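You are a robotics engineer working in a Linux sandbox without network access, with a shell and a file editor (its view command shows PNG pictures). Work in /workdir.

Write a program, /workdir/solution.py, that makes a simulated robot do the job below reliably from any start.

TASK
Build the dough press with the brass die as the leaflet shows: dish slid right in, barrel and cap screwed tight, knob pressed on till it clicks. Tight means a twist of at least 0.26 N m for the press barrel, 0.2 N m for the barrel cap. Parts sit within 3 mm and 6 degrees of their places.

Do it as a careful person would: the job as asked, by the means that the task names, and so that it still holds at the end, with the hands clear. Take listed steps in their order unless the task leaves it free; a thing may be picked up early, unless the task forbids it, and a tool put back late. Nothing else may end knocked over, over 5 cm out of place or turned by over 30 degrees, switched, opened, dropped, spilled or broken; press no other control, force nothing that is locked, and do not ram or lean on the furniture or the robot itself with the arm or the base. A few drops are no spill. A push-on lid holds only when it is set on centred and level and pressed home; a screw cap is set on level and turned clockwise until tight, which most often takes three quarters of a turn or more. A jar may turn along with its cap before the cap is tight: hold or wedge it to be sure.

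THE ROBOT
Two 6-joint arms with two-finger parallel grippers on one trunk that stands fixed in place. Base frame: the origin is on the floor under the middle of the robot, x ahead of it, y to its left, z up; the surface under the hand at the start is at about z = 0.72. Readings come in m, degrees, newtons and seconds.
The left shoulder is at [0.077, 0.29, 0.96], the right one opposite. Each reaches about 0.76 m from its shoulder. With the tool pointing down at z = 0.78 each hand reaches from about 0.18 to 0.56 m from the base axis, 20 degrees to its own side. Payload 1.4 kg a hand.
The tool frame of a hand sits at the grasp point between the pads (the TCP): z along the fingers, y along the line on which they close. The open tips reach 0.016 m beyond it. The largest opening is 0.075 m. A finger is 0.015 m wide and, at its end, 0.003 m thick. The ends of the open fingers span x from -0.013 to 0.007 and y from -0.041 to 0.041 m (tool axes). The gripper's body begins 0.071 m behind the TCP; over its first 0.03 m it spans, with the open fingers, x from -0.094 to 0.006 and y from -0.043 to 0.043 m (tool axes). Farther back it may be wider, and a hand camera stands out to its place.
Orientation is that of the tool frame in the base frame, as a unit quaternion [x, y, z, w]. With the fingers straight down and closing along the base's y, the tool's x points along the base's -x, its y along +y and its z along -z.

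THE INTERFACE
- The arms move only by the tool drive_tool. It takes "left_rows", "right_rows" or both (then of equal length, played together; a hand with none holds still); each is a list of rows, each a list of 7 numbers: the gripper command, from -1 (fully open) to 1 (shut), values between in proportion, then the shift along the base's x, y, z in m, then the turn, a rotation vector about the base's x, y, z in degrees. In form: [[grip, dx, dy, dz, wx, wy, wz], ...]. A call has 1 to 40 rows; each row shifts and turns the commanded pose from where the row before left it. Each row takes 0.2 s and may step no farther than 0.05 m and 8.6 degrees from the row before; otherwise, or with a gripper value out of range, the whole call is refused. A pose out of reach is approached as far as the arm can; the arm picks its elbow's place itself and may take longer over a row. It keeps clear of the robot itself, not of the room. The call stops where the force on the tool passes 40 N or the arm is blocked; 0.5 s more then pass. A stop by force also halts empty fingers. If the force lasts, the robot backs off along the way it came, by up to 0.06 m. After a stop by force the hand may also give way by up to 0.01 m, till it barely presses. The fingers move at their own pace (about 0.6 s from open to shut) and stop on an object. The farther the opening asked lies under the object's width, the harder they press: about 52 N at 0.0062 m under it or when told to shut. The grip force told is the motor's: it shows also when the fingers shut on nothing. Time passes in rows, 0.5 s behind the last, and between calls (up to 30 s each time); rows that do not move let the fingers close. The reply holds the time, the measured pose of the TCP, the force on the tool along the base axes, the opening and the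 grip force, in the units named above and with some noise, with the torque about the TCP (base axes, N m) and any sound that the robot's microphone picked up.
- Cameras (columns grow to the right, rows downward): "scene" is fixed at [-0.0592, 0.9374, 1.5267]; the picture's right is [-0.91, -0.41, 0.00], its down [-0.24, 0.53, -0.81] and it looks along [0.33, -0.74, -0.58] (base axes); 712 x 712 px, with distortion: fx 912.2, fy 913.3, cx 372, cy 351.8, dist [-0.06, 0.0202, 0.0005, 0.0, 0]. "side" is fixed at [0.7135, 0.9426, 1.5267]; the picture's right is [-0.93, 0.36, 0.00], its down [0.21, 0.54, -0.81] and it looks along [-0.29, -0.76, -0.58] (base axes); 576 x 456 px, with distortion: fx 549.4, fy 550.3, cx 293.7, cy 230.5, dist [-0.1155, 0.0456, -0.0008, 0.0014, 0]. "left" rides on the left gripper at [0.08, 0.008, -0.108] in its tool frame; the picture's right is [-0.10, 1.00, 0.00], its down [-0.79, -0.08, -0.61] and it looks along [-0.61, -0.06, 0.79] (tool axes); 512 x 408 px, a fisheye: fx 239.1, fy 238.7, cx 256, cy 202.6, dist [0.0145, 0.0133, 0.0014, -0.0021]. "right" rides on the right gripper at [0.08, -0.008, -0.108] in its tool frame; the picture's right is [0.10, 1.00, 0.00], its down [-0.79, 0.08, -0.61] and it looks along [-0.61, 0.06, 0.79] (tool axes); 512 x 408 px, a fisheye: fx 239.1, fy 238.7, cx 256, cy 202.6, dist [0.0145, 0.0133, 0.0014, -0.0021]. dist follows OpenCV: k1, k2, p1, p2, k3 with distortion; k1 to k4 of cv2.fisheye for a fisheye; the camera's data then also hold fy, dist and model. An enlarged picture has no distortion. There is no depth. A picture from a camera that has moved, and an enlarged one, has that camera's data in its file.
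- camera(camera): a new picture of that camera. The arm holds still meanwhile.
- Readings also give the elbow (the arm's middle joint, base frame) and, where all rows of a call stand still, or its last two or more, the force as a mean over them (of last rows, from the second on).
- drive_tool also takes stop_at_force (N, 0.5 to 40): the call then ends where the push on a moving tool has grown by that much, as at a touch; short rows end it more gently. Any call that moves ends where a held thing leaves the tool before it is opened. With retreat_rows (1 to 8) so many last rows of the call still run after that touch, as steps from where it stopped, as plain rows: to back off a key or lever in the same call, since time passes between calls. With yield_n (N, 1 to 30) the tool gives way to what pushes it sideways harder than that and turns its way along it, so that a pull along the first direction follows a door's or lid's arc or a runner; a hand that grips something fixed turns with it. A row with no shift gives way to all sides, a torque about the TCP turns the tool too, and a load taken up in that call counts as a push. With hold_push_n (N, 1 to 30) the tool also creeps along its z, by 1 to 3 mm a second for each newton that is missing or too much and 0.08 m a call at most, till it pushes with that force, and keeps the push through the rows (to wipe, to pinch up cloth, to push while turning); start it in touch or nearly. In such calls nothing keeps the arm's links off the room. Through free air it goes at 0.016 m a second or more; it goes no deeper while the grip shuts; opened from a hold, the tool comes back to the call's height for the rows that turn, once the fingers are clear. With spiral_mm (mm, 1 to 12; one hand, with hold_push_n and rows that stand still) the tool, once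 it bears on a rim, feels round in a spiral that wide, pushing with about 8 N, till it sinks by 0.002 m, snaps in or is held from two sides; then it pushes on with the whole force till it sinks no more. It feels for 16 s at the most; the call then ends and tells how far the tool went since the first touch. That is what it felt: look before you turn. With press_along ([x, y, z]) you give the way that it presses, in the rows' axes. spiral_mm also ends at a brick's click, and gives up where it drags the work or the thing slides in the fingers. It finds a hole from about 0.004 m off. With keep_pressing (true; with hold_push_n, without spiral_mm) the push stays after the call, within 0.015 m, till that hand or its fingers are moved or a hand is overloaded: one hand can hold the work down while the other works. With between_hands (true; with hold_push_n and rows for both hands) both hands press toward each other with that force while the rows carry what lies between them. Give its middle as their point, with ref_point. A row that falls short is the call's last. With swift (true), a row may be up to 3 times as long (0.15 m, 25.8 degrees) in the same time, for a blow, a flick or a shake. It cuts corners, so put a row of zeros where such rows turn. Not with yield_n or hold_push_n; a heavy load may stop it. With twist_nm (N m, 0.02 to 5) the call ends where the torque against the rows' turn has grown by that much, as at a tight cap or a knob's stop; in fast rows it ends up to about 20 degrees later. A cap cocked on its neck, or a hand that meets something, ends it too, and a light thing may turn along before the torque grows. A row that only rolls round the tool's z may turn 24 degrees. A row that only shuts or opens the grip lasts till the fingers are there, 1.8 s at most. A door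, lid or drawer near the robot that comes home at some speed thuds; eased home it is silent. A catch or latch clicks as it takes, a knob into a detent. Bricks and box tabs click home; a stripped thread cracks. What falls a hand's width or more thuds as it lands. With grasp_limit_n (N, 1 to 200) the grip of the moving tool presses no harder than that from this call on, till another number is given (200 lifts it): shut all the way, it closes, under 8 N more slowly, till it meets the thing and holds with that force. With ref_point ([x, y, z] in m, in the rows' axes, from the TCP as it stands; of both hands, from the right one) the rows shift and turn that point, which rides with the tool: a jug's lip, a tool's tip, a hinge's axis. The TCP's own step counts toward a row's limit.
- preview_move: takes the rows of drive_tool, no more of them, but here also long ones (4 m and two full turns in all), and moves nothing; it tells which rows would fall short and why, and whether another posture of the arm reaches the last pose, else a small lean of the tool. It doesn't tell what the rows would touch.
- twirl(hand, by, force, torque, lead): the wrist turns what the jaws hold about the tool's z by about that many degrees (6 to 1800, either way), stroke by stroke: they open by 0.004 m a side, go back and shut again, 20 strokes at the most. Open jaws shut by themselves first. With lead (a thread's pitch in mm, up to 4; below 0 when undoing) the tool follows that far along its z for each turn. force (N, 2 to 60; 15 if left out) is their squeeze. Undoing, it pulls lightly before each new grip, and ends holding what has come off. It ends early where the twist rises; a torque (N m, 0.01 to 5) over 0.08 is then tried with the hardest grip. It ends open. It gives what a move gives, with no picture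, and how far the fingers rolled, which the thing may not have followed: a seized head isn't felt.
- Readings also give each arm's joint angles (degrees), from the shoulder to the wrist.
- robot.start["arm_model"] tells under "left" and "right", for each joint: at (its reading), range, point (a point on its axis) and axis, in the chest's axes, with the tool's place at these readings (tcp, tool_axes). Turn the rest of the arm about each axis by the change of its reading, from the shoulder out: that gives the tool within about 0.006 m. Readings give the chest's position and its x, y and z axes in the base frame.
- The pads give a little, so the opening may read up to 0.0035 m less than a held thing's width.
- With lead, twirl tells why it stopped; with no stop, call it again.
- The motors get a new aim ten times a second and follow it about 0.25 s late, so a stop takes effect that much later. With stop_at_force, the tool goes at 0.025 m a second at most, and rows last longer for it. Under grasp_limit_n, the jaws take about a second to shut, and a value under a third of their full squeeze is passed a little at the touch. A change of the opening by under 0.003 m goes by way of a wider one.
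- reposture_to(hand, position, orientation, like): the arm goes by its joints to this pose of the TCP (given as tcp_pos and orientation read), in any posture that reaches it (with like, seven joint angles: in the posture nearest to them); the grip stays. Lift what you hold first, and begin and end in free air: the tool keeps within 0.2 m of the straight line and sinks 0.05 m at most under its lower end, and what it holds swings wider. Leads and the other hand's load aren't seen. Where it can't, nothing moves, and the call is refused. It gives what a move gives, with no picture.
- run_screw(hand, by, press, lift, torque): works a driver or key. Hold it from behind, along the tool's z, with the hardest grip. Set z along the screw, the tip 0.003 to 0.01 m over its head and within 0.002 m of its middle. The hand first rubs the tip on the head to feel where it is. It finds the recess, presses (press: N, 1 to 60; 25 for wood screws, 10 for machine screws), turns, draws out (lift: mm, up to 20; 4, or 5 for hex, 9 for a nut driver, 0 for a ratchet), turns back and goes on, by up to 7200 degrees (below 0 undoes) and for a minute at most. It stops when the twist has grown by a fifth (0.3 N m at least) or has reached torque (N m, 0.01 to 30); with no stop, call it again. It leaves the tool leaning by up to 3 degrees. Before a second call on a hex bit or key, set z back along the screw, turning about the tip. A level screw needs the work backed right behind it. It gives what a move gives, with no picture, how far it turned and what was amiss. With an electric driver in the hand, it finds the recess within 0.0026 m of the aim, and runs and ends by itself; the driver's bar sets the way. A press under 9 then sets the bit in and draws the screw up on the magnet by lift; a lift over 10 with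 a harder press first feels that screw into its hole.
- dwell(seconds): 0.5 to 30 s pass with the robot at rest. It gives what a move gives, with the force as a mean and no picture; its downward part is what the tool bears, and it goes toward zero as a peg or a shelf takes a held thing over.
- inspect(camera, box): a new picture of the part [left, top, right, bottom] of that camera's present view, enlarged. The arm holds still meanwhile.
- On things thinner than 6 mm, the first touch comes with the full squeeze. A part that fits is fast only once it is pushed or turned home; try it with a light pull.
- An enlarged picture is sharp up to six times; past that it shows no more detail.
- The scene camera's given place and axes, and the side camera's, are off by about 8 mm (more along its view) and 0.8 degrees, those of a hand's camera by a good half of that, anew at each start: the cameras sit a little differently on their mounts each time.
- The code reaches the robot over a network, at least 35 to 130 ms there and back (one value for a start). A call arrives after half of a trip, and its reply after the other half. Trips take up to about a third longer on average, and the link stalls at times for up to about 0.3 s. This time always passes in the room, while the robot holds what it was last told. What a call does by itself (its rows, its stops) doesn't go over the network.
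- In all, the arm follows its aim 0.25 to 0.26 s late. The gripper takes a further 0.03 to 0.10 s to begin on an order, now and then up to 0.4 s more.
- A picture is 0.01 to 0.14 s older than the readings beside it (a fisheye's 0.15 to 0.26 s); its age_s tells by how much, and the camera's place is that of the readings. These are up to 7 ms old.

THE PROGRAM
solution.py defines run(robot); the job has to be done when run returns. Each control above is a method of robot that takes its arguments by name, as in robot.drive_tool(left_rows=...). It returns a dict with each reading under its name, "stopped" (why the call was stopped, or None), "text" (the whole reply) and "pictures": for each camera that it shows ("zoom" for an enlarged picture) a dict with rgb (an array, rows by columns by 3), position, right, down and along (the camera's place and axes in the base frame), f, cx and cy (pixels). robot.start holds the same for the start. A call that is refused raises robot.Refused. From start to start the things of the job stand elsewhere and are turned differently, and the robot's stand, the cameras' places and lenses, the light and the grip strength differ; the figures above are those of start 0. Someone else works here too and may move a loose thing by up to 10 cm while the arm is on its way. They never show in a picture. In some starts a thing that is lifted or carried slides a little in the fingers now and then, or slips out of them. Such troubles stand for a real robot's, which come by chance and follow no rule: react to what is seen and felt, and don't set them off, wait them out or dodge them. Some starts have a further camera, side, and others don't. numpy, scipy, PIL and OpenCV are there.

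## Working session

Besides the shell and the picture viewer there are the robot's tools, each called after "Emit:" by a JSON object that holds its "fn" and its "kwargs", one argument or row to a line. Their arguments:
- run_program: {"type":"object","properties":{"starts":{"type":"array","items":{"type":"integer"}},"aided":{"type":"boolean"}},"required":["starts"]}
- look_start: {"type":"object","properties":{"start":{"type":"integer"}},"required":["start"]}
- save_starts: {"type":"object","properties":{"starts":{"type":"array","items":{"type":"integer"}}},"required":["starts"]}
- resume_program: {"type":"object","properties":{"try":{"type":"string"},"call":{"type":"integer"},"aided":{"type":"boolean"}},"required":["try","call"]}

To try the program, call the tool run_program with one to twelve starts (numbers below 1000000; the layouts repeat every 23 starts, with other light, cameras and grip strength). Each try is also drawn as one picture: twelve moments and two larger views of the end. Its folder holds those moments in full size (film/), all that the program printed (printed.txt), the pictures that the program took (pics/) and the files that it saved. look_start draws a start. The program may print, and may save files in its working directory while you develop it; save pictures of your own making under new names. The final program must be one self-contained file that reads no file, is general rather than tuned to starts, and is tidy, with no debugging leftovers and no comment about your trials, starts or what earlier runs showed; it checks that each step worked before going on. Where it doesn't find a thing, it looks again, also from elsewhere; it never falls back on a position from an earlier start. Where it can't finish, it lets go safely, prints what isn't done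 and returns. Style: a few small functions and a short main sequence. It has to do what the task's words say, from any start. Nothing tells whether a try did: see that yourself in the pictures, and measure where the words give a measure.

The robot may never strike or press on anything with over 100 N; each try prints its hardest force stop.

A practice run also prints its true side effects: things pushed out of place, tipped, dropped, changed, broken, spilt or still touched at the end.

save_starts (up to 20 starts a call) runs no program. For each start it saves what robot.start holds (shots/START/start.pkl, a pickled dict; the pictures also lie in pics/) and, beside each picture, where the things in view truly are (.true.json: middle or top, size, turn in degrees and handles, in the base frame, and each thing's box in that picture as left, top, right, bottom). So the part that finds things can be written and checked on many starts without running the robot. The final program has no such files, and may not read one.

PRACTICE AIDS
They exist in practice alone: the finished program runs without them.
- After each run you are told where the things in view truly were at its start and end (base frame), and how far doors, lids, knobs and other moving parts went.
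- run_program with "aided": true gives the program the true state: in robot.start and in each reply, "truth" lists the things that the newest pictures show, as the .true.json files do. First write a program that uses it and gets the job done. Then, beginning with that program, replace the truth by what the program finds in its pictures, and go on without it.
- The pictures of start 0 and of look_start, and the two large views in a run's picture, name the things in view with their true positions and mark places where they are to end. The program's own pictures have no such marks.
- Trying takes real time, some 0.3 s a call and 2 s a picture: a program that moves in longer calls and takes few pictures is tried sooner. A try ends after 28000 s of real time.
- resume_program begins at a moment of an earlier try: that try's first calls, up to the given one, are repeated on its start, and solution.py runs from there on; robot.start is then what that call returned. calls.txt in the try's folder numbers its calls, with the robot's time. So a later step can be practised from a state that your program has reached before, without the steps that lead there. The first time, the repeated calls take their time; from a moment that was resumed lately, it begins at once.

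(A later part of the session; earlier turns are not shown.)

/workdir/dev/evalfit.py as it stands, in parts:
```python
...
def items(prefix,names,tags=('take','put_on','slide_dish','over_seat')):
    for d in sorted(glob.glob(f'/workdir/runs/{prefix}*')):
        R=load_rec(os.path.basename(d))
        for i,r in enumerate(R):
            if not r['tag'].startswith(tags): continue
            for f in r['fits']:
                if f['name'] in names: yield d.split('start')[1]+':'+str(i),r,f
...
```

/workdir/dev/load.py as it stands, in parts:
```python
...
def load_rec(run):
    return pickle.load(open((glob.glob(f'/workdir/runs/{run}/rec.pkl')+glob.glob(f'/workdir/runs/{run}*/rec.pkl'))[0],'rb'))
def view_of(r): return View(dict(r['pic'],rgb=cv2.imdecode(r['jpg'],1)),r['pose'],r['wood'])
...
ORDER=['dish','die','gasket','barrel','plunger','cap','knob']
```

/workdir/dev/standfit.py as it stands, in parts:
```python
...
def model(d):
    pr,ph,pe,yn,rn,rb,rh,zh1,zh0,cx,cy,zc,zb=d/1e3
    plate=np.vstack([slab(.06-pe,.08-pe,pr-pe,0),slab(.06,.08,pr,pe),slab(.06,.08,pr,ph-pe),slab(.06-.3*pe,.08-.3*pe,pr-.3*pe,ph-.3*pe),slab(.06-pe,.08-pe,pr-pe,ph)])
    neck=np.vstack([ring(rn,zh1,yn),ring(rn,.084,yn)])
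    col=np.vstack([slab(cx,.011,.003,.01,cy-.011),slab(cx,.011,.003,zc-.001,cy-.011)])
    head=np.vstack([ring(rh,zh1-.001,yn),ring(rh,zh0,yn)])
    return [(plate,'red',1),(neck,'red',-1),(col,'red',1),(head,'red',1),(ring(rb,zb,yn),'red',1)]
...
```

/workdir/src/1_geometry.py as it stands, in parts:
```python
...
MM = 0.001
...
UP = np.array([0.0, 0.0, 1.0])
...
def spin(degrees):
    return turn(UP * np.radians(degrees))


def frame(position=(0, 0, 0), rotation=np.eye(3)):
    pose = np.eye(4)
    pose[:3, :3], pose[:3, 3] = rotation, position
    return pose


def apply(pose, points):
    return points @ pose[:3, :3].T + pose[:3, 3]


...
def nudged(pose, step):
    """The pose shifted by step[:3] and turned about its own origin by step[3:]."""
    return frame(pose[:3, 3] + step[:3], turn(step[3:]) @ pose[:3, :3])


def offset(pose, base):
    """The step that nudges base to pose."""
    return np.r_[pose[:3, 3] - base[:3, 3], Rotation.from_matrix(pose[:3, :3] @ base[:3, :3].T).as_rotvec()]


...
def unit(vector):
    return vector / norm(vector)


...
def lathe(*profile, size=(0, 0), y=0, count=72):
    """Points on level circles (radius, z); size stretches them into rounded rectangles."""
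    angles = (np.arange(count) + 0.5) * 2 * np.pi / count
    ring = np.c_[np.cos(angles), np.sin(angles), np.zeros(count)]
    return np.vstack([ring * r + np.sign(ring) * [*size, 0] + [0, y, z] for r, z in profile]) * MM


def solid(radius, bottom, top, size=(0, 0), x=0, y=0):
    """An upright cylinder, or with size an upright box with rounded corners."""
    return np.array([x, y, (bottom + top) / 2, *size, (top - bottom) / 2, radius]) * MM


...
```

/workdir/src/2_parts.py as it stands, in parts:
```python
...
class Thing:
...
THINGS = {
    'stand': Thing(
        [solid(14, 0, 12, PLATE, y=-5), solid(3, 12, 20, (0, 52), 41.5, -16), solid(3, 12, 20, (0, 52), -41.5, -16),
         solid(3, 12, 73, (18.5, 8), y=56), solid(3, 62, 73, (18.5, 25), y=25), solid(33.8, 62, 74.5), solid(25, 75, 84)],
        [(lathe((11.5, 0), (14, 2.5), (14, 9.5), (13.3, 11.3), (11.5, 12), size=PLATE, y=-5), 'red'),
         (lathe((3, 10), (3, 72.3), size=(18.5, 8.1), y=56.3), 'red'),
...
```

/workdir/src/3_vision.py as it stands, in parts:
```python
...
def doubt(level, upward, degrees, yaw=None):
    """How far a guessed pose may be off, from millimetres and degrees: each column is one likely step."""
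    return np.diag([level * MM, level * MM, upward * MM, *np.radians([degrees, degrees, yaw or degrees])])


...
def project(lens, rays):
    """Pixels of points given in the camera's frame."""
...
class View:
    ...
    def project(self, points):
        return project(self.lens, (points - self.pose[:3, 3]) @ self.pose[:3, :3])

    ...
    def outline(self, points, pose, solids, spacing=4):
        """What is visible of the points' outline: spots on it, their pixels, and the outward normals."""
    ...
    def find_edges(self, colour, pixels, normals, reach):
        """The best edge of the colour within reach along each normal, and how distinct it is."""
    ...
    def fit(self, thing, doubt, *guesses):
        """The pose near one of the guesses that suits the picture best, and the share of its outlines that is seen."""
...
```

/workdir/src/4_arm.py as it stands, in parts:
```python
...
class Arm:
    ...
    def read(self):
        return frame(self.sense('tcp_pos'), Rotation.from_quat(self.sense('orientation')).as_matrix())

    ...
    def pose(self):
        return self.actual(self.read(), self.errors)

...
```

View /workdir/runs/018_start0/film.png

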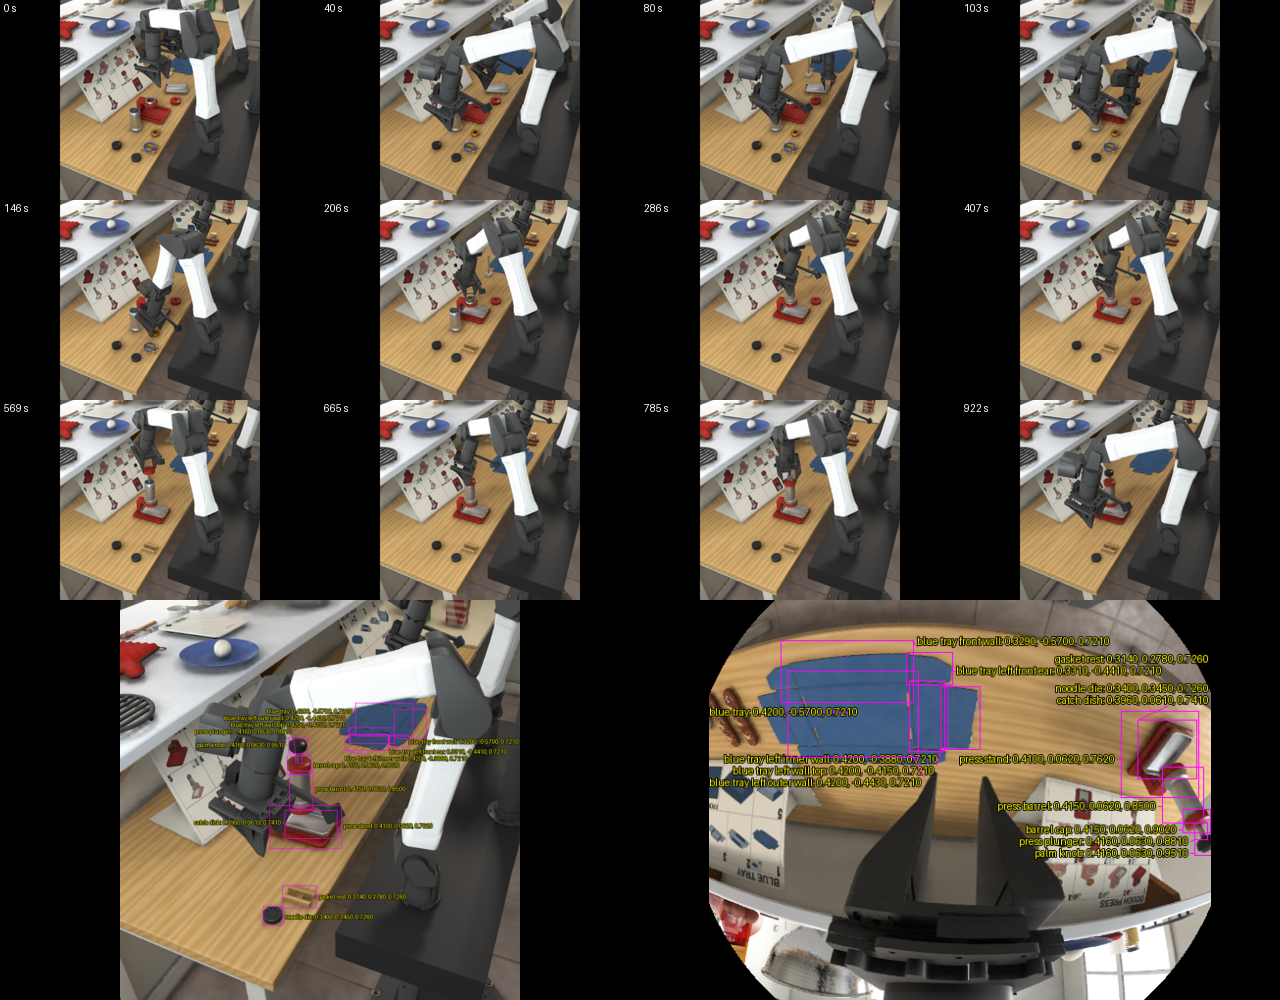

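```bash
cd /workdir && python3 dev/sq.py 018_start0 "CHECKPOINT cap>put_on" 26 -v | tail -14 | cut -c1-150; python3 dev/sq.py 018_start11 "found" 56 | cut -c1-420; cat dev/dims2.py
```

```text
#504 l n3 p [410,59,964] F [0.5,-1.0,0.5] T [0.01,0.0,0.01] gap 40.1 51.7 h-1.9[0.1 -0.5 0]
#505 l n3 p [411,59,961] F [2.0,-1.1,1.2] T [0.01,0.05,0.0] gap 40.1 52.0 h-5.0[0.8 -1.4 0]
#506 l n3 p [411,59,960] F [0.4,-1.7,2.8] T [0.06,0.09,0.03] gap 40.1 51.4 heard: snap h-6.3[1 -1.1 0]
#507 l n3 p [410,60,960] F [1.0,-0.5,2.4] T [0.09,0.08,0.01] gap 40.1 51.5 h-6.5[0.8 -0.1 0]
#508 l n3 p [411,59,960] F [3.3,-1.8,4.5] T [0.09,0.11,0.0] gap 40.1 52.0 h-6.6[1.2 -0.8 0]
#509 l n3 p [410,60,959] F [1.0,-0.6,5.2] T [0.11,0.16,0.01] gap 40.1 52.2 h-7.1[0.8 -0.7 0]
#510 l n4 p [410,59,961] F [-2.0,1.1,-1.2] T [0.0,-0.02,-0.03] gap 40.1 51.8; L-7.1 |sta [410,62,762] y-89 t0 |kno [414,63,952] y92 t0
#511 l n2 p [406,62,960] F [-1.4,1.7,-1.0] T [0.01,-0.01,0.0] gap 56.3 0.1
#512 l n9 p [399,67,1001] F [0.1,-0.7,-0.6] T [0.0,-0.01,-0.01] gap 56.3 0.1
== over_seat knob
pic 79 knob 0.80 moved [1.7 -1.3 -3.9 -0.1 0 0] err [1.7 -2.2 -0.9]
pic 79 press 0.88 moved [0.9 -1 -2.1 -0.3 -0.3 0.1]; -> 1.2
== fasten knob
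== plan_strokes knob; cost knob 4.2; -> ['left', 20, 16, -84]
found die[-2 0] gas[0 1] res[0 1 -179] bar[-1 -1] plu[-3 -1] cap[-6 2] noo[-1 1] kno[2 0] dis[-4 -2 -180]
CHECKPOINT prep call 49
== plan_dish; cost dish 2.7; -> ('right', array([6., -61., 28]), 'lean 30', (0.08, -0.02, 0.02))
== take dish <31 dish .82 e[-8.2 -3.4 -2.5]> <32 dish .67 e[-7.5 -0.9 -2.7]>
== slide_dish (0.08, -0.02, 0.02) <33 dish .84 e[-2.8 5.8 -1.6]> <33 press .66 m[-0.2 4.5 -0.9]>
SLID dish [-3 -1 3 1 -2 1] <34 dish .75 e[-0.9 2.7 2.8]> <34 press .65 m[-1 -0.6 1.5]>; L3.3; L0.4 |sta [583,20,762] y-94 t0 |dis [569,21,744] y-93 t3
== over_seat dish <35 dish .81 e[0.7 -1.6 -0.8]> <35 press .80 m[0.9 -2.6 .6]>; -> -1.4
CHECKPOINT dish call 95
== plan_round die; cost die 5.1; -> ['left', 'lean 40 yaw -31', 2]
== take die <36 die .91 e[0.8 -1.2 -0.3]> <37 die .91 e[1.7 .2 -0.3]>
== put_on <38 die .88 e[-0.1 -1 1.1]> <38 press .81 m[1.4 -1.3 0]> <39 die .97 e[-1.9 .7 1.1]> <39 press .84 m[-0.3 .2 0]>; L0.4 |sta [583,20,762] y-94 t0 |die [589,19,809] y-75 t3
== over_seat die <40 die .79 e[-0.6 1 .5]> <40 press .89 m[-0.1 1.2 .4]>; -> 0.1
CHECKPOINT die call 128
== plan_round gasket; cost gasket 4.8; -> ['left', 'lean 40 yaw 18', -46]
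== take gasket <41 gasket .96 e[1.4 3.2 -1.4]> <42 gasket .99 e[1.5 2.7 -1]>
== put_on <43 gasket .97 e[-0.9 -2 .4]> <43 press .84 m[-0.5 -2.4 -0.6]> <44 gasket .99 e[0.1 .5 .3]> <44 press .83 m[0.2 .8 .3]>; L2.1 |sta [583,20,762] y-94 t0 |gas [589,19,810] y-117 t4
== over_seat gasket <45 gasket .90 e[-0.2 .3 -0.3]> <45 press .88 m[-0.1 .7 0]>; -> -0.4
CHECKPOINT gasket call 167
== plan_round barrel; cost barrel 5.3; -> ['left', 'lean 45 yaw -15', -13]
== take barrel <46 barrel .87 e[0.9 .2 0]> <47 barrel .91 e[1.3 1.3 0]>
== put_on <48 barrel .92 e[0.8 -0.8 .5]> <48 press .88 m[0.9 -0.6 -0.3]> <49 barrel .92 e[-1.6 -1 -0.1]> <49 press .85 m[-0.8 -1.4 .5]>; L-0.6 |sta [583,20,762] y-94 t0 |bar [588,20,856] y163 t0
== over_seat barrel <50 barrel .84 e[-1.3 1.6 .3]> <50 press .84 m[0 1.1 -1]>; -> 7.4
== fasten barrel
== plan_strokes barrel; cost barrel 9.4; -> ['left', 45, 12, -68]
== over_seat barrel <51 barrel .87 e[-1.3 .4 1.4]> <51 press .92 m[0.2 1.1 0]>; -> 7.4
== screw barrel
#290 l n18 {twist_nm: 0.25} p [585,30,854] F [1.8,-0.1,0.7] T [0.06,0.04,-0.16] gap 46.5 46.0 TQ12 |sta [583,20,762] y-94 t0 |bar [588,20,850] y153 t0
== over_seat barrel <52 barrel .85 e[-0.4 .5 1.4]> <52 press .92 m[0.3 -0.1 .5]>; -> 0.9
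CHECKPOINT barrel call 297
== plan_round plunger; cost plunger 7.0; -> ['right', 'lean 60 yaw 23', 7]
== take plunger <53 plunger .94 e[-3.6 1.9 -1]> <54 plunger .88 e[-4.1 2.8 0]>
== put_on <55 plunger .87 e[1.1 -1.2 2]> <55 press .90 m[0.8 -1.1 -0.3]>
SLID plunger [15 0 11 0 -1 0] <56 plunger .92 e[0.1 -1.9 1.8]> <56 press .92 m[1.6 -0.6 .4]>; L1.2 |sta [583,20,762] y-94 t0 |plu [589,19,882] y5 t1
== over_seat plunger <57 plunger .89 e[-0.7 .7 -0.2]> <57 press .81 m[-1 -0.1 -0.2]>; -> 0.0
CHECKPOINT plunger call 348
== plan_round cap; cost cap 6.4; -> ['right', 'lean 50 yaw 17', 13]
== take cap <58 cap .65 e[-7.9 .4 -0.5]> <59 cap .63 e[-7.5 .7 -0.6]>
== put_on <60 cap .68 e[-3.7 -0.9 1.1]> <60 press .86 m[-1 1.2 -0.3]> <61 cap .64 e[-2.9 -2.7 2.3]> <61 press .89 m[0.3 -0.6 .4]>; L29.5; L29.1; L29.1; L29.6; L28.7; L29.1; L3.7; L2.1 |sta [583,20,762] y-94 t0 |cap [604,29,917] y142 t2
== over_seat cap <62 cap .41 e[-9.7 -8.4 17.3]>; -> inf
TROUBLE the cap does not lie in its place
== clear_hands
== over_seat cap <63 cap .37 e[-10.2 .8 12.6]>; -> inf
== survey ['cap'] <65 cap .26 e[13.8 -59.7 -160.4]> <66 cap .16 e[-112.8 -31.8 -165.1]>
== survey ['cap'] <68 cap .24 e[-117.7 3.5 -153.1]> <69 cap .38 e[5.5 -75.4 -164.7]>
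== survey ['cap'] <71 cap .23 e[-119 38.6 -149.7]> <72 cap .26 e[-122.9 -21.3 -151.8]>
== survey ['cap'] <74 cap .19 e[-113.9 -29.4 -163.5]> <75 cap .41 e[-89.2 18.7 -163.3]>
== survey ['cap'] <77 cap .25 e[-115.2 38.1 -152.5]> <78 cap .29 e[10.1 46 -149]>
== survey ['cap'] <80 cap .27 e[-84 -62.4 -164.1]> <81 cap .23 e[-31.8 -79.8 -165.3]>
== survey ['cap'] <83 cap .34 e[-122.9 5.8 -150.7]> <84 cap .31 e[-123.1 4.4 -152]>
== survey ['cap'] <86 cap .29 e[-89.7 -54.6 -152.6]> <87 cap .23 e[-105.6 2.2 -162.5]>
== survey ['cap'] <89 cap .14 e[-108.6 31.9 -164.6]> <90 cap .58 e[94.3 -46 -162.4]>
== plan_round cap; cost cap 43.1; -> ['right', 'lean 55 yaw 43', -13]
== take cap <91 cap .15 e[79.6 -40.8 -170.7]>
TROUBLE the cap is not where it was
== clear_hands
== over_seat cap <92 cap .40 e[-10 .5 11.2]>; -> inf
# joint fit of a thing's dimensions over several views
exec(open('/workdir/dev/load.py').read())
RECS={}
def rec(run,i):
    if run not in RECS: RECS[run]=load_rec(run)
    return RECS[run][i]
def truepose(r,name):
    t=r['truth'][name]; return frame([*t['centre'][:2],t['foot_top_z'][0]],spin(t['yaw']))
def dims(name,views,model,d0,tiltdoubt=0.5,bands=(6,5,4,3,3,2),w=0.5):
    keys=list(d0); d0=np.array([d0[k] for k in keys],float); dd=d0.copy(); M=lambda x:model(**dict(zip(keys,x)))
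    V=[v for v,_ in views]; G=[g for _,g in views]; D=np.array(doubt(6,6,tiltdoubt,1))
    Ts=[v.fit(M(d0),g,D,60)[0] for v,g in views]; X=np.zeros((len(V),6))
    for W in bands:
        obs=[]; th=M(dd)
        for j,v in enumerate(V):
            T=nudged(Ts[j],X[j])
            for m,(P,c) in enumerate(th.edges):
                q,u,n=v.outline(P,T,th.solids)
                if not len(q): continue
                k=np.linalg.norm(q[:,None]-P[None],axis=2).argmin(1); mk,s=v.find_edges(c,u,n,W); ok=s>.08
                obs.append((j,m,k[ok],(q-P[k])[ok],n[ok],mk[ok]))
        def res(z):
            Mm=M(z[:len(dd)]).edges; x=z[len(dd):].reshape(-1,6); TT=[nudged(Ts[j],x[j]) for j in range(len(V))]
            return np.concatenate([((V[j].project(apply(TT[j],Mm[m][0][k]+o))-u)*n).sum(1) for j,m,k,o,n,u in obs]+[(z[:len(dd)]-d0)*w]+[offset(T,g)/D for T,g in zip(TT,G)])
        s=least_squares(res,np.r_[dd,X.ravel()],loss='cauchy',f_scale=W/5,x_scale=np.r_[np.ones(len(dd)),np.tile([1e-3]*3+[.01]*3,len(V))],max_nfev=8); dd=s.x[:len(dd)]; X=s.x[len(dd):].reshape(-1,6)
    print(name,np.median(abs(s.fun)).round(2),dict(zip(keys,dd.round(2).tolist())))
    ims=[]
    for j,v in enumerate(V):
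        T,sh=v.fit(M(dd),G[j],D,60); e=T[:3,3]-G[j][:3,3]; al=unit(T[:3,3]-v.pose[:3,3])
        print('  share %.2f depth err %.1f of %.0f'%(sh,e@al*1e3,norm(T[:3,3]-v.pose[:3,3])*1e3),mmdeg(offset(T,G[j]))[:5]); ims.append(draw(v,M(dd),T))
    return ims
def vs(name,run,*idx): return [(view_of(rec(run,i)),truepose(rec(run,i),name)) for i in idx]
def fs(run,*idx,k=0):
    out=[]
    for i in idx:
        r=rec(run,i); v=view_of(r); f=r['fits'][k]; v.clear=np.unpackbits(f['clear'])[:v.clear.size].reshape(v.clear.shape).astype(np.float32); out.append((v,f['out'][0]))
    return out
def zooms(name,*ks):
    out=[]
    for k in ks:
        run=f'013_start{k}'; rec(run,0)
        out+=[x for i,r in enumerate(RECS[run]) if r['tag']=='zoom '+name for x in fs(run,i)][:1]
    return out
def tune(name,V,model,d,steps=(.6,.3),D=None,rounds=2):
    D=D or doubt(4,4,.7,2)
    def sc(d):
        th=model(**d); return np.mean([v.fit(th,g,D,15)[1] for v,g in V])
    best=sc(d); print(name,'start %.3f'%best)
    for st in steps:
        for _ in range(rounds):
            imp=False
            for k in d:
                for sg in (1,-1):
                    t=dict(d); t[k]=round(d[k]+sg*st,2); s=sc(t)
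                    if s>best+.002: best,d,imp=s,t,True; break
            if not imp: break
    print(name,'%.3f'%best,d); th=model(**d); ims=[]
    for v,g in V:
        T,s=v.fit(th,g,D,15); print('   %.2f'%s,mmdeg(offset(T,g))[:5].round(1)); ims.append(draw(v,th,T))
    return ims
def fs2(run,*idx):
    out=[]
    for i in idx:
        r=rec(run,i); v=view_of(r); f=r['fits'][-1]; v.clear=np.unpackbits(f['clear'])[:v.clear.size].reshape(v.clear.shape).astype(np.float32)
        T=f['out'][0]
        if f['name']=='other': T=T@frame(f['thing'][0][0][:3]-THINGS['stand'].solids[0][:3])
        out.append((v,T))
    return out
def lift(th,z): return [p+np.r_[0,5*MM,z*MM,0,0,0,0] for p in th.solids],[(p+[0,5*MM,z*MM],c) for p,c in th.edges]
```

```bash
cd /workdir && cat dev/bad.py; cat dev/mont.py; python3 dev/sq.py 018_start11 "CHECKPOINT plunger>put_on" 200 -v | grep -n -B1 -A22 "L29.1" | tail -42 | cut -c1-120
```

```text
# bad.py out cols size run:idx ...   (or list: bad.py list RUNPREFIX threshold)
exec(open('/workdir/dev/load.py').read())
if sys.argv[1]=='list':
    for d in sorted(glob.glob(f'/workdir/runs/{sys.argv[2]}*')):
        R=load_rec(os.path.basename(d)); print(d.split('start')[1],' '.join(f"{i}:{f['name'][:3]}{f['out'][1]*100:.0f}" for i,r in enumerate(R) for f in r['fits'] if not r['tag'].startswith(('survey','calib')) and f['out'][1]<float(sys.argv[3])))
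    sys.exit()
ims=[];lab=[];C={}
for a in sys.argv[5:]:
    k,i=a.split(':'); R=C.setdefault(k,None) or load_rec(f'{sys.argv[4]}_start{k}'); C[k]=R; r=R[int(i)]
    v=view_of(r); im=v.lens['rgb'][...,::-1].copy()
    for f in r['fits']:
        v.clear=np.unpackbits(f['clear'])[:v.clear.size].reshape(v.clear.shape).astype(np.float32); draw(v,Thing(*f['thing']),f['out'][0],im)
    ims.append(im); lab.append(f"{a} #{r['call']} {r['tag'][:10]} "+' '.join(f"{f['name'][:3]} {f['out'][1]:.2f}" for f in r['fits']))
mont(ims,sys.argv[1],int(sys.argv[2]),int(sys.argv[3]),lab)
import sys,cv2,numpy as np
def mont(ims,out,cols=3,size=600,labels=None):
    t=[]
    for i,im in enumerate(ims):
        h,w=im.shape[:2]; s=size/max(h,w)
        im=cv2.resize(im,None,fx=s,fy=s,interpolation=cv2.INTER_AREA if s<1 else cv2.INTER_CUBIC)
        c=np.zeros((size,size,3),np.uint8); c[:im.shape[0],:im.shape[1]]=im[:size,:size]
        if labels: cv2.putText(c,str(labels[i]),(4,16),0,0.5,(0,255,255),1)
        t.append(c)
    while len(t)%cols: t.append(np.zeros_like(t[0]))
    cv2.imwrite(out,np.vstack([np.hstack(t[i:i+cols]) for i in range(0,len(t),cols)]))
if __name__=='__main__':
    out,cols,size=sys.argv[1],int(sys.argv[2]),int(sys.argv[3]); fs=sys.argv[4:]
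    mont([cv2.imread(f) for f in fs],out,cols,size,['/'.join(f.split('/')[-3:]) for f in fs])
50-#403 r n3 p [583,18,950] F [0.3,-0.2,-0.7] T [0.03,-0.05,-0.01] gap 54.1 46.0
51-#404 r n3 p [582,17,948] F [1.3,0.8,0.2] T [-0.03,0.02,0.01] gap 54.1 45.7
52-#405 r n3 p [584,18,948] F [1.1,0.6,0.2] T [0.0,0.0,-0.02] gap 54.1 45.6 h29.5[1.5 0.9 0]
53-#406 r n3 p [584,19,948] F [1.1,0.2,0.4] T [-0.05,0.03,0.01] gap 54.1 45.4 h29.5[1.7 1.4 0]
54-#407 r n3 p [584,19,948] F [0.3,0.0,1.2] T [-0.02,0.05,0.01] gap 54.1 45.5 h29.4[2.2 1.4 0]
55-#408 r n3 p [586,20,948] F [1.9,1.0,1.5] T [0.02,0.01,-0.01] gap 54.1 44.7 h29.6[3.7 2.3 0]
56-MOVED plunger [0.59, 0.02, 0.88] 5.0 @ 408 -> [0.58, 0.02, 0.88] 5.0 tilt 0 @ 409
57-#409 r n4 p [578,16,947] F [-1.2,-1.3,-0.5] T [0.07,-0.01,0.06] gap 54.1 45.5; L29.6
58-#410 r n3 p [581,17,951] F [-2.7,-0.9,-1.0] T [0.0,-0.04,0.01] gap 54.1 45.6
59-#411 r n3 p [581,18,951] F [-2.3,-1.4,-0.7] T [0.02,-0.04,0.01] gap 54.1 45.5
60-#412 r n3 p [582,18,949] F [-0.1,0.2,0.6] T [-0.03,0.03,-0.01] gap 54.1 45.2 h30.7[0.3 -0.2 0]
61-#413 r n3 p [584,19,948] F [1.4,0.8,1.3] T [-0.03,0.01,0.0] gap 54.1 45.3 h29.3[2.9 1.4 0]
62-#414 r n3 p [585,20,948] F [2.2,0.2,2.0] T [-0.03,0.03,-0.01] gap 54.1 45.6 h29.6[4 2.3 0]
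63-#415 r n3 p [584,19,947] F [-0.1,1.0,2.2] T [0.0,0.01,-0.01] gap 54.1 45.9 h28.9[3 1 0]
64-#416 r n3 p [583,19,947] F [0.9,0.4,3.2] T [-0.02,-0.05,-0.02] gap 54.1 45.8 h28.7[2.1 1 0]
65-MOVED plunger [0.59, 0.02, 0.88] 5.0 @ 416 -> [0.58, 0.01, 0.88] 5.0 tilt 1 @ 417
66-#417 r n4 p [578,16,947] F [-0.2,0.0,-0.5] T [-0.03,-0.01,-0.01] gap 54.1 45.5; L28.7
--
75-MOVED plunger [0.59, 0.02, 0.88] 5.0 @ 425 -> [0.58, 0.01, 0.88] 5.0 tilt 0 @ 426
76:#426 r n4 p [581,15,947] F [-0.8,0.3,-0.7] T [0.03,-0.06,-0.02] gap 54.1 45.6; L29.1
77-#427 r n3 p [578,14,944] F [-1.0,-0.6,-0.1] T [0.04,0.0,-0.02] gap 54.1 45.6
78-#428 r n3 p [579,15,952] F [-1.1,-1.6,-1.4] T [0.03,-0.02,0.02] gap 54.1 45.7
79-#429 r n3 p [580,15,951] F [-0.9,-0.7,-0.9] T [0.0,0.01,-0.04] gap 54.1 45.0
80-#430 r n3 p [580,15,951] F [-0.3,-1.3,-1.1] T [0.02,-0.04,-0.05] gap 54.1 45.1
81-#431 r n3 p [580,16,950] F [-1.2,-0.5,-0.9] T [0.0,-0.04,0.03] gap 54.1 45.6
82-#432 r n3 p [580,16,948] F [-0.1,0.4,0.1] T [0.0,0.03,0.0] gap 54.1 45.6 h29.4[-0.4 -0.4 0]
83-#433 r n3 p [580,16,944] F [-0.5,0.4,-0.1] T [0.0,-0.01,0.02] gap 54.1 45.8 h25.9[-0.4 -0.3 0]
84-#434 r n3 p [580,16,939] F [-0.6,0.5,0.4] T [-0.01,0.02,-0.01] gap 54.1 45.4 h20.7[0 -0.2 0]
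85-#435 r n3 p [580,16,935] F [-1.1,-0.7,0.2] T [-0.02,0.04,0.0] gap 54.1 45.6 h16.2[0 -0.4 0]
86-#436 r n3 p [580,16,931] F [0.7,1.1,-0.1] T [-0.01,-0.02,0.01] gap 54.1 45.7 h12.2[-0.6 0 0]
87-#437 r n3 p [580,16,928] F [0.6,-0.1,-0.4] T [-0.02,0.01,0.0] gap 54.1 45.0 h9.9[0.2 -0.1 0]
88-#438 r n3 p [580,16,924] F [-0.4,-0.1,0.3] T [0.03,0.05,-0.01] gap 54.1 45.6 h5.6[-0.1 0 0]
89-#439 r n3 p [581,17,923] F [0.5,0.9,1.6] T [-0.06,0.09,-0.01] gap 54.1 45.9 h4.4[0.8 0.9 0]
90-#440 r n3 p [581,17,923] F [-0.5,0.5,2.8] T [-0.02,0.09,0.02] gap 54.1 45.7 h4.4[0.9 1 0]
91-#441 r n3 p [581,17,922] F [-0.1,-0.2,3.9] T [-0.05,0.1,0.01] gap 54.1 45.4 h3.8[1.4 1 0]
92-#442 r n3 p [582,17,922] F [-0.7,-0.4,4.9] T [-0.13,0.06,-0.03] gap 54.1 45.9 h3.7[1.6 0.9 0]
93-#443 r n4 p [579,15,921] F [-1.0,-0.8,-0.9] T [-0.01,-0.01,0.03] gap 54.1 45.4; L3.7
94-#444 r n3 p [580,15,920] F [-6.8,-3.2,-1.6] T [0.04,-0.05,-0.05] gap 54.1 45.4
95-#445 r n3 p [580,16,921] F [-2.6,-2.4,-0.5] T [0.03,0.01,-0.02] gap 54.1 45.8
96-#446 r n3 p [580,16,921] F [-3.0,-1.3,1.0] T [0.04,-0.04,0.03] gap 54.1 45.5
97-#447 r n3 p [580,16,921] F [-1.7,-1.5,2.1] T [0.0,-0.04,0.0] gap 54.1 45.9
98-#448 r n3 p [580,16,921] F [-2.9,-2.3,0.6] T [0.01,0.0,0.01] gap 54.1 45.8
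```

```bash
cd /workdir && sed -i "s/draw(v,Thing(\*f\['thing'\]),f\['out'\]\[0\],im)/v.screens=f.get('screens',[]); draw(v,THINGS.get(f['name']) or Thing(*f['thing']),f['out'][0],im)/" dev/bad.py && python3 dev/bad.py v/a.png 3 480 018 11:58 11:60 11:62 0:66 0:68 0:71; python3 dev/sq.py 018_start11 "CHECKPOINT plunger>put_on>L3.7" 26 -v | cut -c1-130
```

```text
#443 r n4 p [579,15,921] F [-1.0,-0.8,-0.9] T [-0.01,-0.01,0.03] gap 54.1 45.4; L3.7
#444 r n3 p [580,15,920] F [-6.8,-3.2,-1.6] T [0.04,-0.05,-0.05] gap 54.1 45.4
#445 r n3 p [580,16,921] F [-2.6,-2.4,-0.5] T [0.03,0.01,-0.02] gap 54.1 45.8
#446 r n3 p [580,16,921] F [-3.0,-1.3,1.0] T [0.04,-0.04,0.03] gap 54.1 45.5
#447 r n3 p [580,16,921] F [-1.7,-1.5,2.1] T [0.0,-0.04,0.0] gap 54.1 45.9
#448 r n3 p [580,16,921] F [-2.9,-2.3,0.6] T [0.01,0.0,0.01] gap 54.1 45.8
#449 r n3 p [580,16,921] F [-5.3,-3.1,-1.7] T [0.0,-0.02,0.03] gap 54.1 45.3
#450 r n3 p [580,16,921] F [-4.3,-3.7,1.2] T [0.01,-0.01,-0.06] gap 54.1 45.6
#451 r n3 p [580,16,921] F [-7.6,-4.7,1.5] T [0.03,-0.02,-0.05] gap 54.1 45.4 h2.0[-3.7 -2 0]
#452 r n3 p [581,17,920] F [-10.5,-5.9,3.4] T [0.08,-0.1,-0.05] gap 54.1 45.4 h1.8[-3.5 -1.5 0]
#453 r n3 p [581,17,920] F [-10.7,-6.3,4.2] T [0.07,-0.12,-0.04] gap 54.1 45.7 h1.7[-2.7 -1.8 0]
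#454 r n3 p [583,18,921] F [-10.5,-6.5,5.5] T [0.06,-0.08,0.01] gap 54.1 45.0 h2.1[-1 -0.6 0]
MOVED plunger [0.59, 0.02, 0.88] 5.0 @ 454 -> [0.59, 0.02, 0.88] 3.0 tilt 10 @ 455
#455 r n4 p [595,25,928] F [-3.9,-2.2,0.4] T [-0.04,0.08,-0.01] gap 54.1 45.4; L2.1 |sta [583,20,762] y-94 t0 |cap [604,29,917] y1
#456 r n2 p [605,31,937] F [-1.6,-0.7,-0.2] T [-0.02,0.05,0.01] gap 69.4 0.1
#457 r n9 p [591,22,977] F [0.8,1.0,-0.5] T [0.03,-0.01,-0.01] gap 69.4 0.1
== over_seat cap
pic 62 cap 0.41 moved [2.3 -1.1 4.5 -0.5 1.5 0] err [-9.7 -8.4 17.3]; -> inf
TROUBLE the cap does not lie in its place
== clear_hands
#459 r n7 p [576,12,1010] F [0.3,-0.2,-0.6] T [-0.01,-0.01,0.01] gap 69.4 0.1
#460 r n20 p [293,-386,978] F [-0.3,-0.1,-0.2] T [-0.02,0.01,-0.01] gap 69.4 0.1
#461 l n18 p [529,51,997] F [-1.7,1.4,-1.4] T [-0.03,-0.02,0.01] gap 74.9 0.1
== over_seat cap
pic 63 cap 0.37 moved [1.8 8.1 -0.2 -6.9 5.3 0] err [-10.2 0.8 12.6]; -> inf
== survey ['cap']
```

View /workdir/v/a.png

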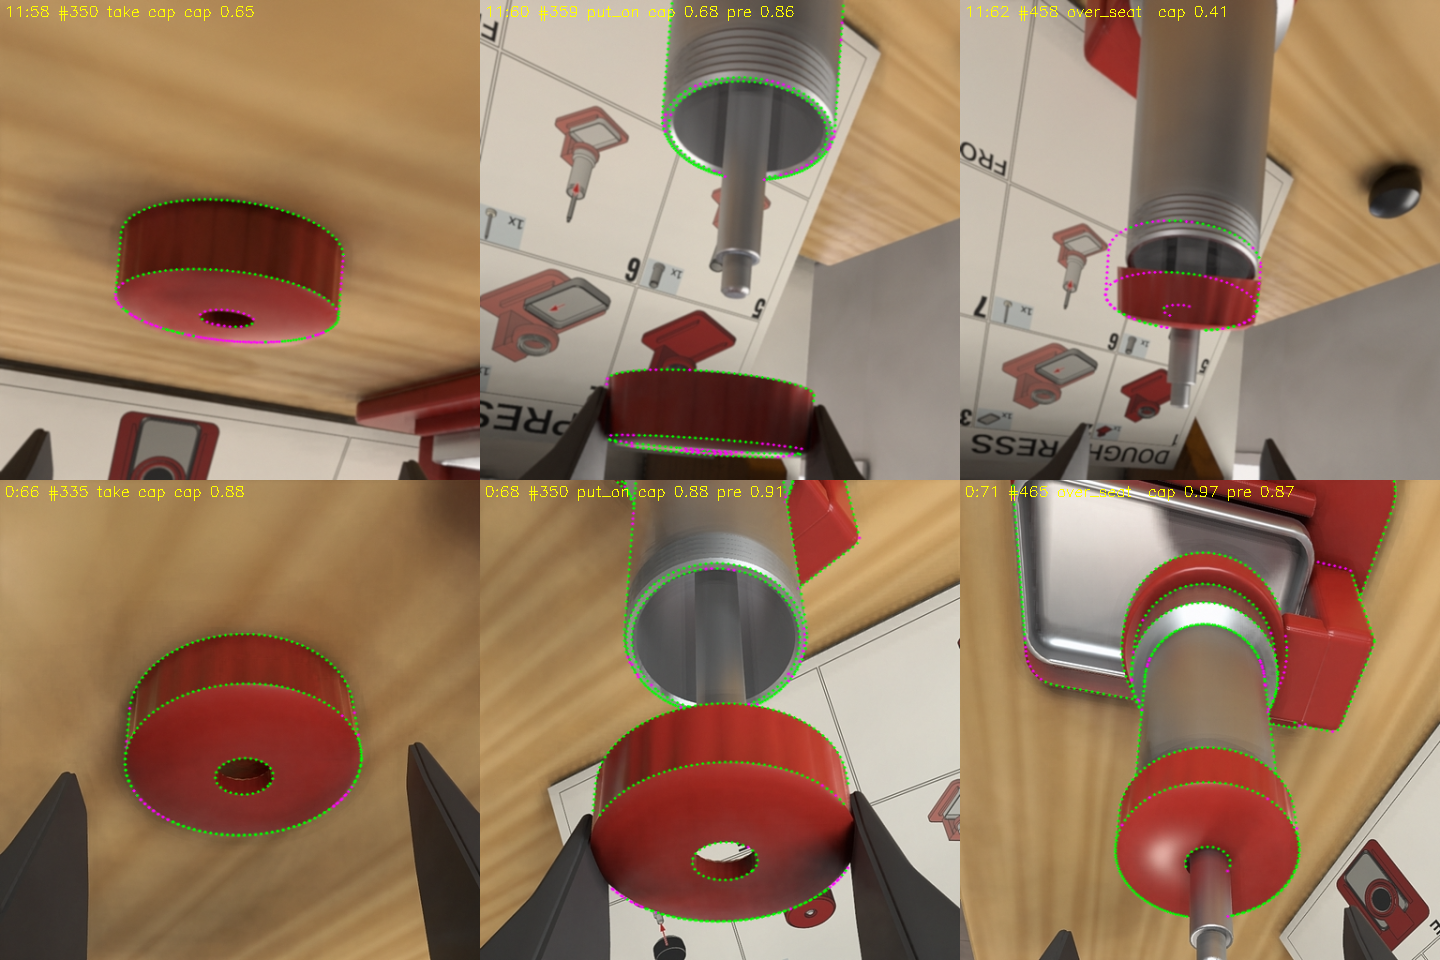

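```bash
cd /workdir && cat > dev/scale.py <<'E'
# depth error of each part's fits against the truth (relative to the press if it is in the same picture)
exec(open('/workdir/dev/load.py').read())
from collections import defaultdict
S=defaultdict(list)
def tp(t,n): 
    T=frame([*t['centre'][:2],t['foot_top_z'][0]],spin(t['yaw'])); return T@frame([0,.005,0]) if n=='stand' else T
for pre in sys.argv[1:]:
  for d in sorted(glob.glob(f'/workdir/runs/{pre}*')):
    R=load_rec(os.path.basename(d))
    for r in R:
        if r['tag'].startswith(('survey','calib')) or not r['fits']: continue
        f=r['fits'][0]; n=f['name']; t=r['truth'].get(n)
        if not t or f['out'][1]<.6 or t['tilt']>2 or t['call']!=r['call'] and not r['tag'].startswith('take'): continue
        P=f['out'][0][:3,3]; T=tp(t,n)[:3,3]; kind='take'
        if len(r['fits'])>1:
            g=r['fits'][1]; s0=g['thing'][0][0]; O=g['out'][0]@frame(s0[:3]-THINGS['stand'].solids[0][:3]); kind=r['tag'][:4]
            T=(O@inv(tp(r['truth']['stand'],'stand'))@tp(t,n))[:3,3]
        c=r['pose'][:3,3]; up=UP*min(THINGS[n].top,20)*MM/2; al=unit(T+up-c)
        S[n,kind].append(((P-T)@al/norm(T+up-c)*100,(P-T)[2]*1e3,f['out'][1]))
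        S[n,'size']=[t['size']]
for n in ORDER:
    print(n,S[n,'size'],' | '.join(f"{k} n{len(v)} {np.median([x[0] for x in v]):.1f}%±{np.std([x[0] for x in v]):.1f} z{np.median([x[1] for x in v]):.1f} s{np.mean([x[2] for x in v]):.2f}" for (m,k),v in S.items() if m==n and k!='size'))
E
python3 dev/scale.py 016; echo; python3 dev/scale.py 018
```

```text
dish [[0.075, 0.125, 0.018]] slid n19 -0.4%±10.0 z0.8 s0.69 | take n21 1.4%±4.9 z-0.9 s0.68
die [[0.04, 0.04, 0.012]] take n28 2.5%±2.5 z1.8 s0.91 | put_ n14 -0.6%±0.2 z0.7 s0.94
gasket [[0.05, 0.05, 0.004]] take n22 3.1%±3.7 z0.5 s0.89 | put_ n16 0.1%±0.4 z0.3 s0.90
barrel [[0.058, 0.058, 0.108]] take n17 1.5%±2.9 z0.1 s0.86 | put_ n10 -0.1%±0.2 z0.2 s0.95
plunger [[0.04, 0.04, 0.135]] take n23 2.5%±1.9 z0.9 s0.88 | put_ n10 -0.8%±3.0 z2.0 s0.86
cap [[0.055, 0.055, 0.017]] take n43 0.6%±1.8 z3.1 s0.92 | put_ n6 -1.8%±0.2 z2.3 s0.84
knob [] 

dish [[0.075, 0.125, 0.018]] take n4 -0.4%±3.3 z-2.8 s0.82 | slid n3 -0.6%±0.9 z-0.3 s0.79 | over n2 0.3%±0.5 z-0.8 s0.85
die [[0.04, 0.04, 0.012]] take n4 1.0%±4.8 z0.8 s0.91 | put_ n4 -0.8%±0.4 z0.8 s0.94 | over n2 -0.3%±0.1 z0.5 s0.81
gasket [[0.05, 0.05, 0.004]] take n4 0.6%±3.2 z0.1 s0.95 | put_ n4 0.1%±0.2 z0.3 s0.95 | over n2 0.2%±0.0 z-0.2 s0.91
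barrel [[0.058, 0.058, 0.108]] take n4 0.7%±3.3 z1.1 s0.87 | put_ n4 -0.1%±0.1 z0.6 s0.93 | over n6 -0.5%±0.3 z1.1 s0.89
plunger [[0.04, 0.04, 0.135]] take n4 -0.1%±0.3 z-0.9 s0.89 | put_ n4 -0.9%±0.2 z2.1 s0.91 | over n2 -0.0%±0.2 z0.1 s0.92
cap [[0.055, 0.055, 0.017]] take n4 -2.3%±1.3 z2.1 s0.78 | put_ n4 -2.0%±0.3 z2.0 s0.77 | over n6 -1.6%±0.1 z2.7 s0.96
knob [[0.042, 0.042, 0.024]] take n2 -3.6%±0.5 z1.7 s0.96 | put_ n2 1.2%±0.2 z0.0 s0.78 | over n3 0.2%±0.4 z1.2 s0.82
```

```bash
cd /workdir && cat > dev/dims3.py <<'E'
# fits a part's dimensions on pictures in which its true pose is known relative to the press
exec(open('/workdir/dev/load.py').read())
def tp(t,n): 
    T=frame([*t['centre'][:2],t['centre'][2]-t['size'][2]/2],spin(t['yaw'])); return T@frame([0,.005,0]) if n=='stand' else T
def gather(n,*pres,limit=24):
    V=[]
    for pre in pres:
      for d in sorted(glob.glob(f'/workdir/runs/{pre}*')):
        for r in load_rec(os.path.basename(d)):
            if len(r['fits'])!=2 or r['fits'][0]['name']!=n or r['tag'].startswith('survey'): continue
            f,g=r['fits']; t=r['truth'].get(n)
            if not t or f['out'][1]<.6 or g['out'][1]<.7 or t['tilt']>2 or t['call']!=r['call'] or g['name']!='press': continue
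            O=g['out'][0]@frame(g['thing'][0][0][:3]-THINGS['stand'].solids[0][:3]); T=O@inv(tp(r['truth']['stand'],'stand'))@tp(t,n)
            v=view_of(r); v.clear=np.unpackbits(f['clear'])[:v.clear.size].reshape(v.clear.shape).astype(np.float32); v.screens=f.get('screens') or [(g['out'][0],g['thing'][0])]
            if norm(T[:3,3]-f['out'][0][:3,3])<.008: V.append((v,frame(T[:3,3],f['out'][0][:3,:3]),f['out'][0],r['tag'][:4]))
    return V[::max(len(V)//limit,1)]
def dims(V,model,d0,bands=(4,3,3,2),w=0.7):
    keys=list(d0); d0=np.array([d0[k] for k in keys],float); dd=d0.copy(); M=lambda x:model(**dict(zip(keys,x)))
    D=np.array([.5e-3]*3+[.02,.02,.005]); Ts=[x[2] for x in V]; G=[x[1] for x in V]; X=np.zeros((len(V),6))
    from scipy.sparse import lil_matrix
    for W in bands:
        obs=[]; th=M(dd)
        for j,(v,*_) in enumerate(V):
            T=nudged(Ts[j],X[j])
            for m,(P,c) in enumerate(th.edges):
                q,u,n=v.outline(P,T,th.solids,8)
                if not len(q): continue
                k=np.linalg.norm(q[:,None]-P[None],axis=2).argmin(1); mk,s=v.find_edges(c,u,n,W); ok=s>.08
                obs.append((j,m,k[ok],(q-P[k])[ok],n[ok],mk[ok]))
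        own=np.concatenate([[j]*len(k) for j,m,k,*_ in obs]+[[-1]*len(dd)]+[[j]*6 for j in range(len(V))]).astype(int)
        sp=np.zeros((len(own),len(dd)+6*len(V)),bool); sp[:,:len(dd)]=1
        for j in range(len(V)): sp[own==j,len(dd)+6*j:len(dd)+6*j+6]=1
        nobs=len(own)-len(dd)-6*len(V)
        def res(z):
            Mm=M(z[:len(dd)]).edges; x=z[len(dd):].reshape(-1,6)*D; TT=[nudged(Ts[j],x[j]) for j in range(len(V))]
            e=np.concatenate([((V[j][0].project(apply(TT[j],Mm[m][0][k]+o))-u)*n).sum(1) for j,m,k,o,n,u in obs]); c=W/5
            return np.concatenate([np.sign(e)*c*np.sqrt(np.log1p((e/c)**2))*.6,(z[:len(dd)]-d0)*w]+[offset(T,g)/D for T,g in zip(TT,G)])
        s=least_squares(res,np.r_[dd,(X/D).ravel()],jac_sparsity=sp,diff_step=None,max_nfev=12); dd=s.x[:len(dd)]; X=s.x[len(dd):].reshape(-1,6)*D
    print(len(V),dict(zip(keys,dd.round(2).tolist()))); return M(dd)
def report(V,th):
    out=[]
    for v,T,F,tag in V:
        P,s=v.fit(th,doubt(4,4,2,.1),T); al=unit(T[:3,3]-v.pose[:3,3]); out.append((tag,s,(P-T)[:3,3]@al*1e3,np.degrees(np.arccos(-al[2]))))
    print(' '.join('%s%.0f°:%.0f,%.1f'%(t[0],a,s*100,e) for t,s,e,a in out),'| mean %.2f %.2f'%tuple(np.mean([o[1:3] for o in out],0)))
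E
cat > /tmp/a.py <<'E'
exec(open('/workdir/dev/dims3.py').read())
V=gather('cap','016','018')
def cap(r0,r1,h1,hm,ht,rh,hh,rs,hs): return Thing([solid(27.3, 0, 15)],[(lathe((r0, 0), (r1, h1), (20, hm), (8, ht)), 'red'), (lathe((rs, hs)), 'any'),(lathe((rh, hh)), 'any')])
report(V,THINGS['cap']); report(V,dims(V,cap,dict(r0=27.7,r1=27.7,h1=15,hm=16.4,ht=17,rh=6.8,hh=17,rs=27.7,hs=15)))
V=gather('die','016','018')
def die(r0,h0,r1,h1,rt,ri,hi): return Thing([solid(20, 0, 11)],[(lathe((r0, h0), (r1, h1), (rt, 12)), 'brass'), (lathe((rt, 12)), 'any'), (lathe((ri, hi)), 'any')])
report(V,THINGS['die']); report(V,dims(V,die,dict(r0=20.1,h0=1,r1=20.1,h1=11,rt=19.1,ri=11,hi=12)))
E
cat > /tmp/b.py <<'E'
exec(open('/workdir/dev/dims3.py').read())
V=gather('plunger','016','018')
def pl(r0,r1,h1,r2,h2,rt,ht,rr,rs): return Thing(THINGS['plunger'].solids,[(lathe((r0, 0), (r1, h1), (r2, h2), (rt, ht)), 'grey'), (lathe((rt, ht)), 'any'),(lathe((rr, 14), (rr, 125)), 'any'), (lathe((rs, 125), (rs, 134), (3, 135)), 'any')])
report(V,THINGS['plunger']); report(V,dims(V,pl,dict(r0=19.3,r1=20,h1=.5,r2=20,h2=12,rt=18.7,ht=14,rr=6,rs=4)))
V=gather('knob','018')
report(V,THINGS['knob'])
E
(python3 /tmp/a.py > /tmp/a.txt 2>&1 & python3 /tmp/b.py > /tmp/b.txt 2>&1; wait); cat /tmp/a.txt /tmp/b.txt
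```

```text
p55°:82,-2.0 p54°:87,-1.9 p55°:83,-2.2 p53°:81,-2.5 p51°:89,-2.2 p50°:88,-1.9 o39°:96,-1.8 o40°:96,-2.4 o41°:96,-2.3 o35°:95,-2.9 o40°:97,-2.3 o41°:94,-2.2 p82°:68,-2.9 p82°:64,-3.7 | mean 0.87 -2.37
14 {'r0': 27.62, 'r1': 27.58, 'h1': 15.2, 'hm': 17.0, 'ht': 17.0, 'rh': 6.72, 'hh': 16.93, 'rs': 27.63, 'hs': 15.16}
p55°:89,0.1 p54°:87,0.0 p55°:85,-0.3 p53°:81,-0.5 p51°:87,-0.3 p50°:87,0.1 o39°:95,0.5 o40°:96,0.0 o41°:95,0.0 o35°:94,0.2 o40°:96,0.2 o41°:93,0.1 p82°:69,-0.1 p82°:70,-0.6 | mean 0.88 -0.04
p51°:95,-0.3 p51°:98,0.2 p50°:97,-0.5 p49°:92,-1.0 p63°:89,-0.6 p61°:89,-0.5 p51°:95,-0.4 p50°:96,-0.5 p51°:93,-0.7 p50°:96,-0.6 p55°:97,-0.3 p54°:93,-0.2 p50°:94,-0.4 p50°:94,-0.5 p50°:98,-0.3 p50°:92,0.0 o42°:83,-0.5 p70°:88,-1.5 p71°:97,-1.4 o61°:79,-0.1 | mean 0.93 -0.52
20 {'r0': 20.05, 'h0': 0.92, 'r1': 20.05, 'h1': 10.97, 'rt': 19.07, 'ri': 11.01, 'hi': 12.0}
p51°:96,0.2 p51°:98,0.7 p50°:96,-0.1 p49°:92,-0.5 p63°:90,-0.0 p61°:89,0.0 p51°:95,0.1 p50°:96,-0.0 p51°:93,-0.2 p50°:95,-0.1 p55°:97,0.2 p54°:91,0.3 p50°:94,0.1 p50°:94,0.0 p50°:98,0.2 p50°:91,0.5 o42°:82,-0.0 p70°:88,-0.9 p71°:96,-0.7 o61°:80,0.3 | mean 0.92 -0.00
p41°:80,0.0 p41°:80,-0.6 p37°:89,-0.3 p37°:90,-0.9 p43°:87,-1.7 p42°:88,-0.9 p40°:88,-0.7 p40°:90,-0.6 p45°:94,-1.0 p44°:91,-1.4 o38°:93,-0.4 p55°:88,-0.4 p54°:92,-1.9 o48°:89,-0.0 | mean 0.89 -0.77
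14 {'r0': 19.3, 'r1': 19.95, 'h1': 0.55, 'r2': 19.97, 'h2': 12.22, 'rt': 18.66, 'ht': 14.19, 'rr': 6.0, 'rs': 3.99}
p41°:80,1.0 p41°:80,0.3 p37°:90,0.6 p37°:90,-0.1 p43°:87,-0.8 p42°:88,-0.1 p40°:89,0.2 p40°:90,0.2 p45°:94,-0.1 p44°:90,-0.6 o38°:93,-0.4 p55°:89,0.4 p54°:93,-1.0 o48°:89,0.0 | mean 0.89 -0.02
p51°:78,2.4 p51°:77,2.2 o44°:80,0.7 o40°:81,0.2 o51°:86,1.9 | mean 0.80 1.47
```

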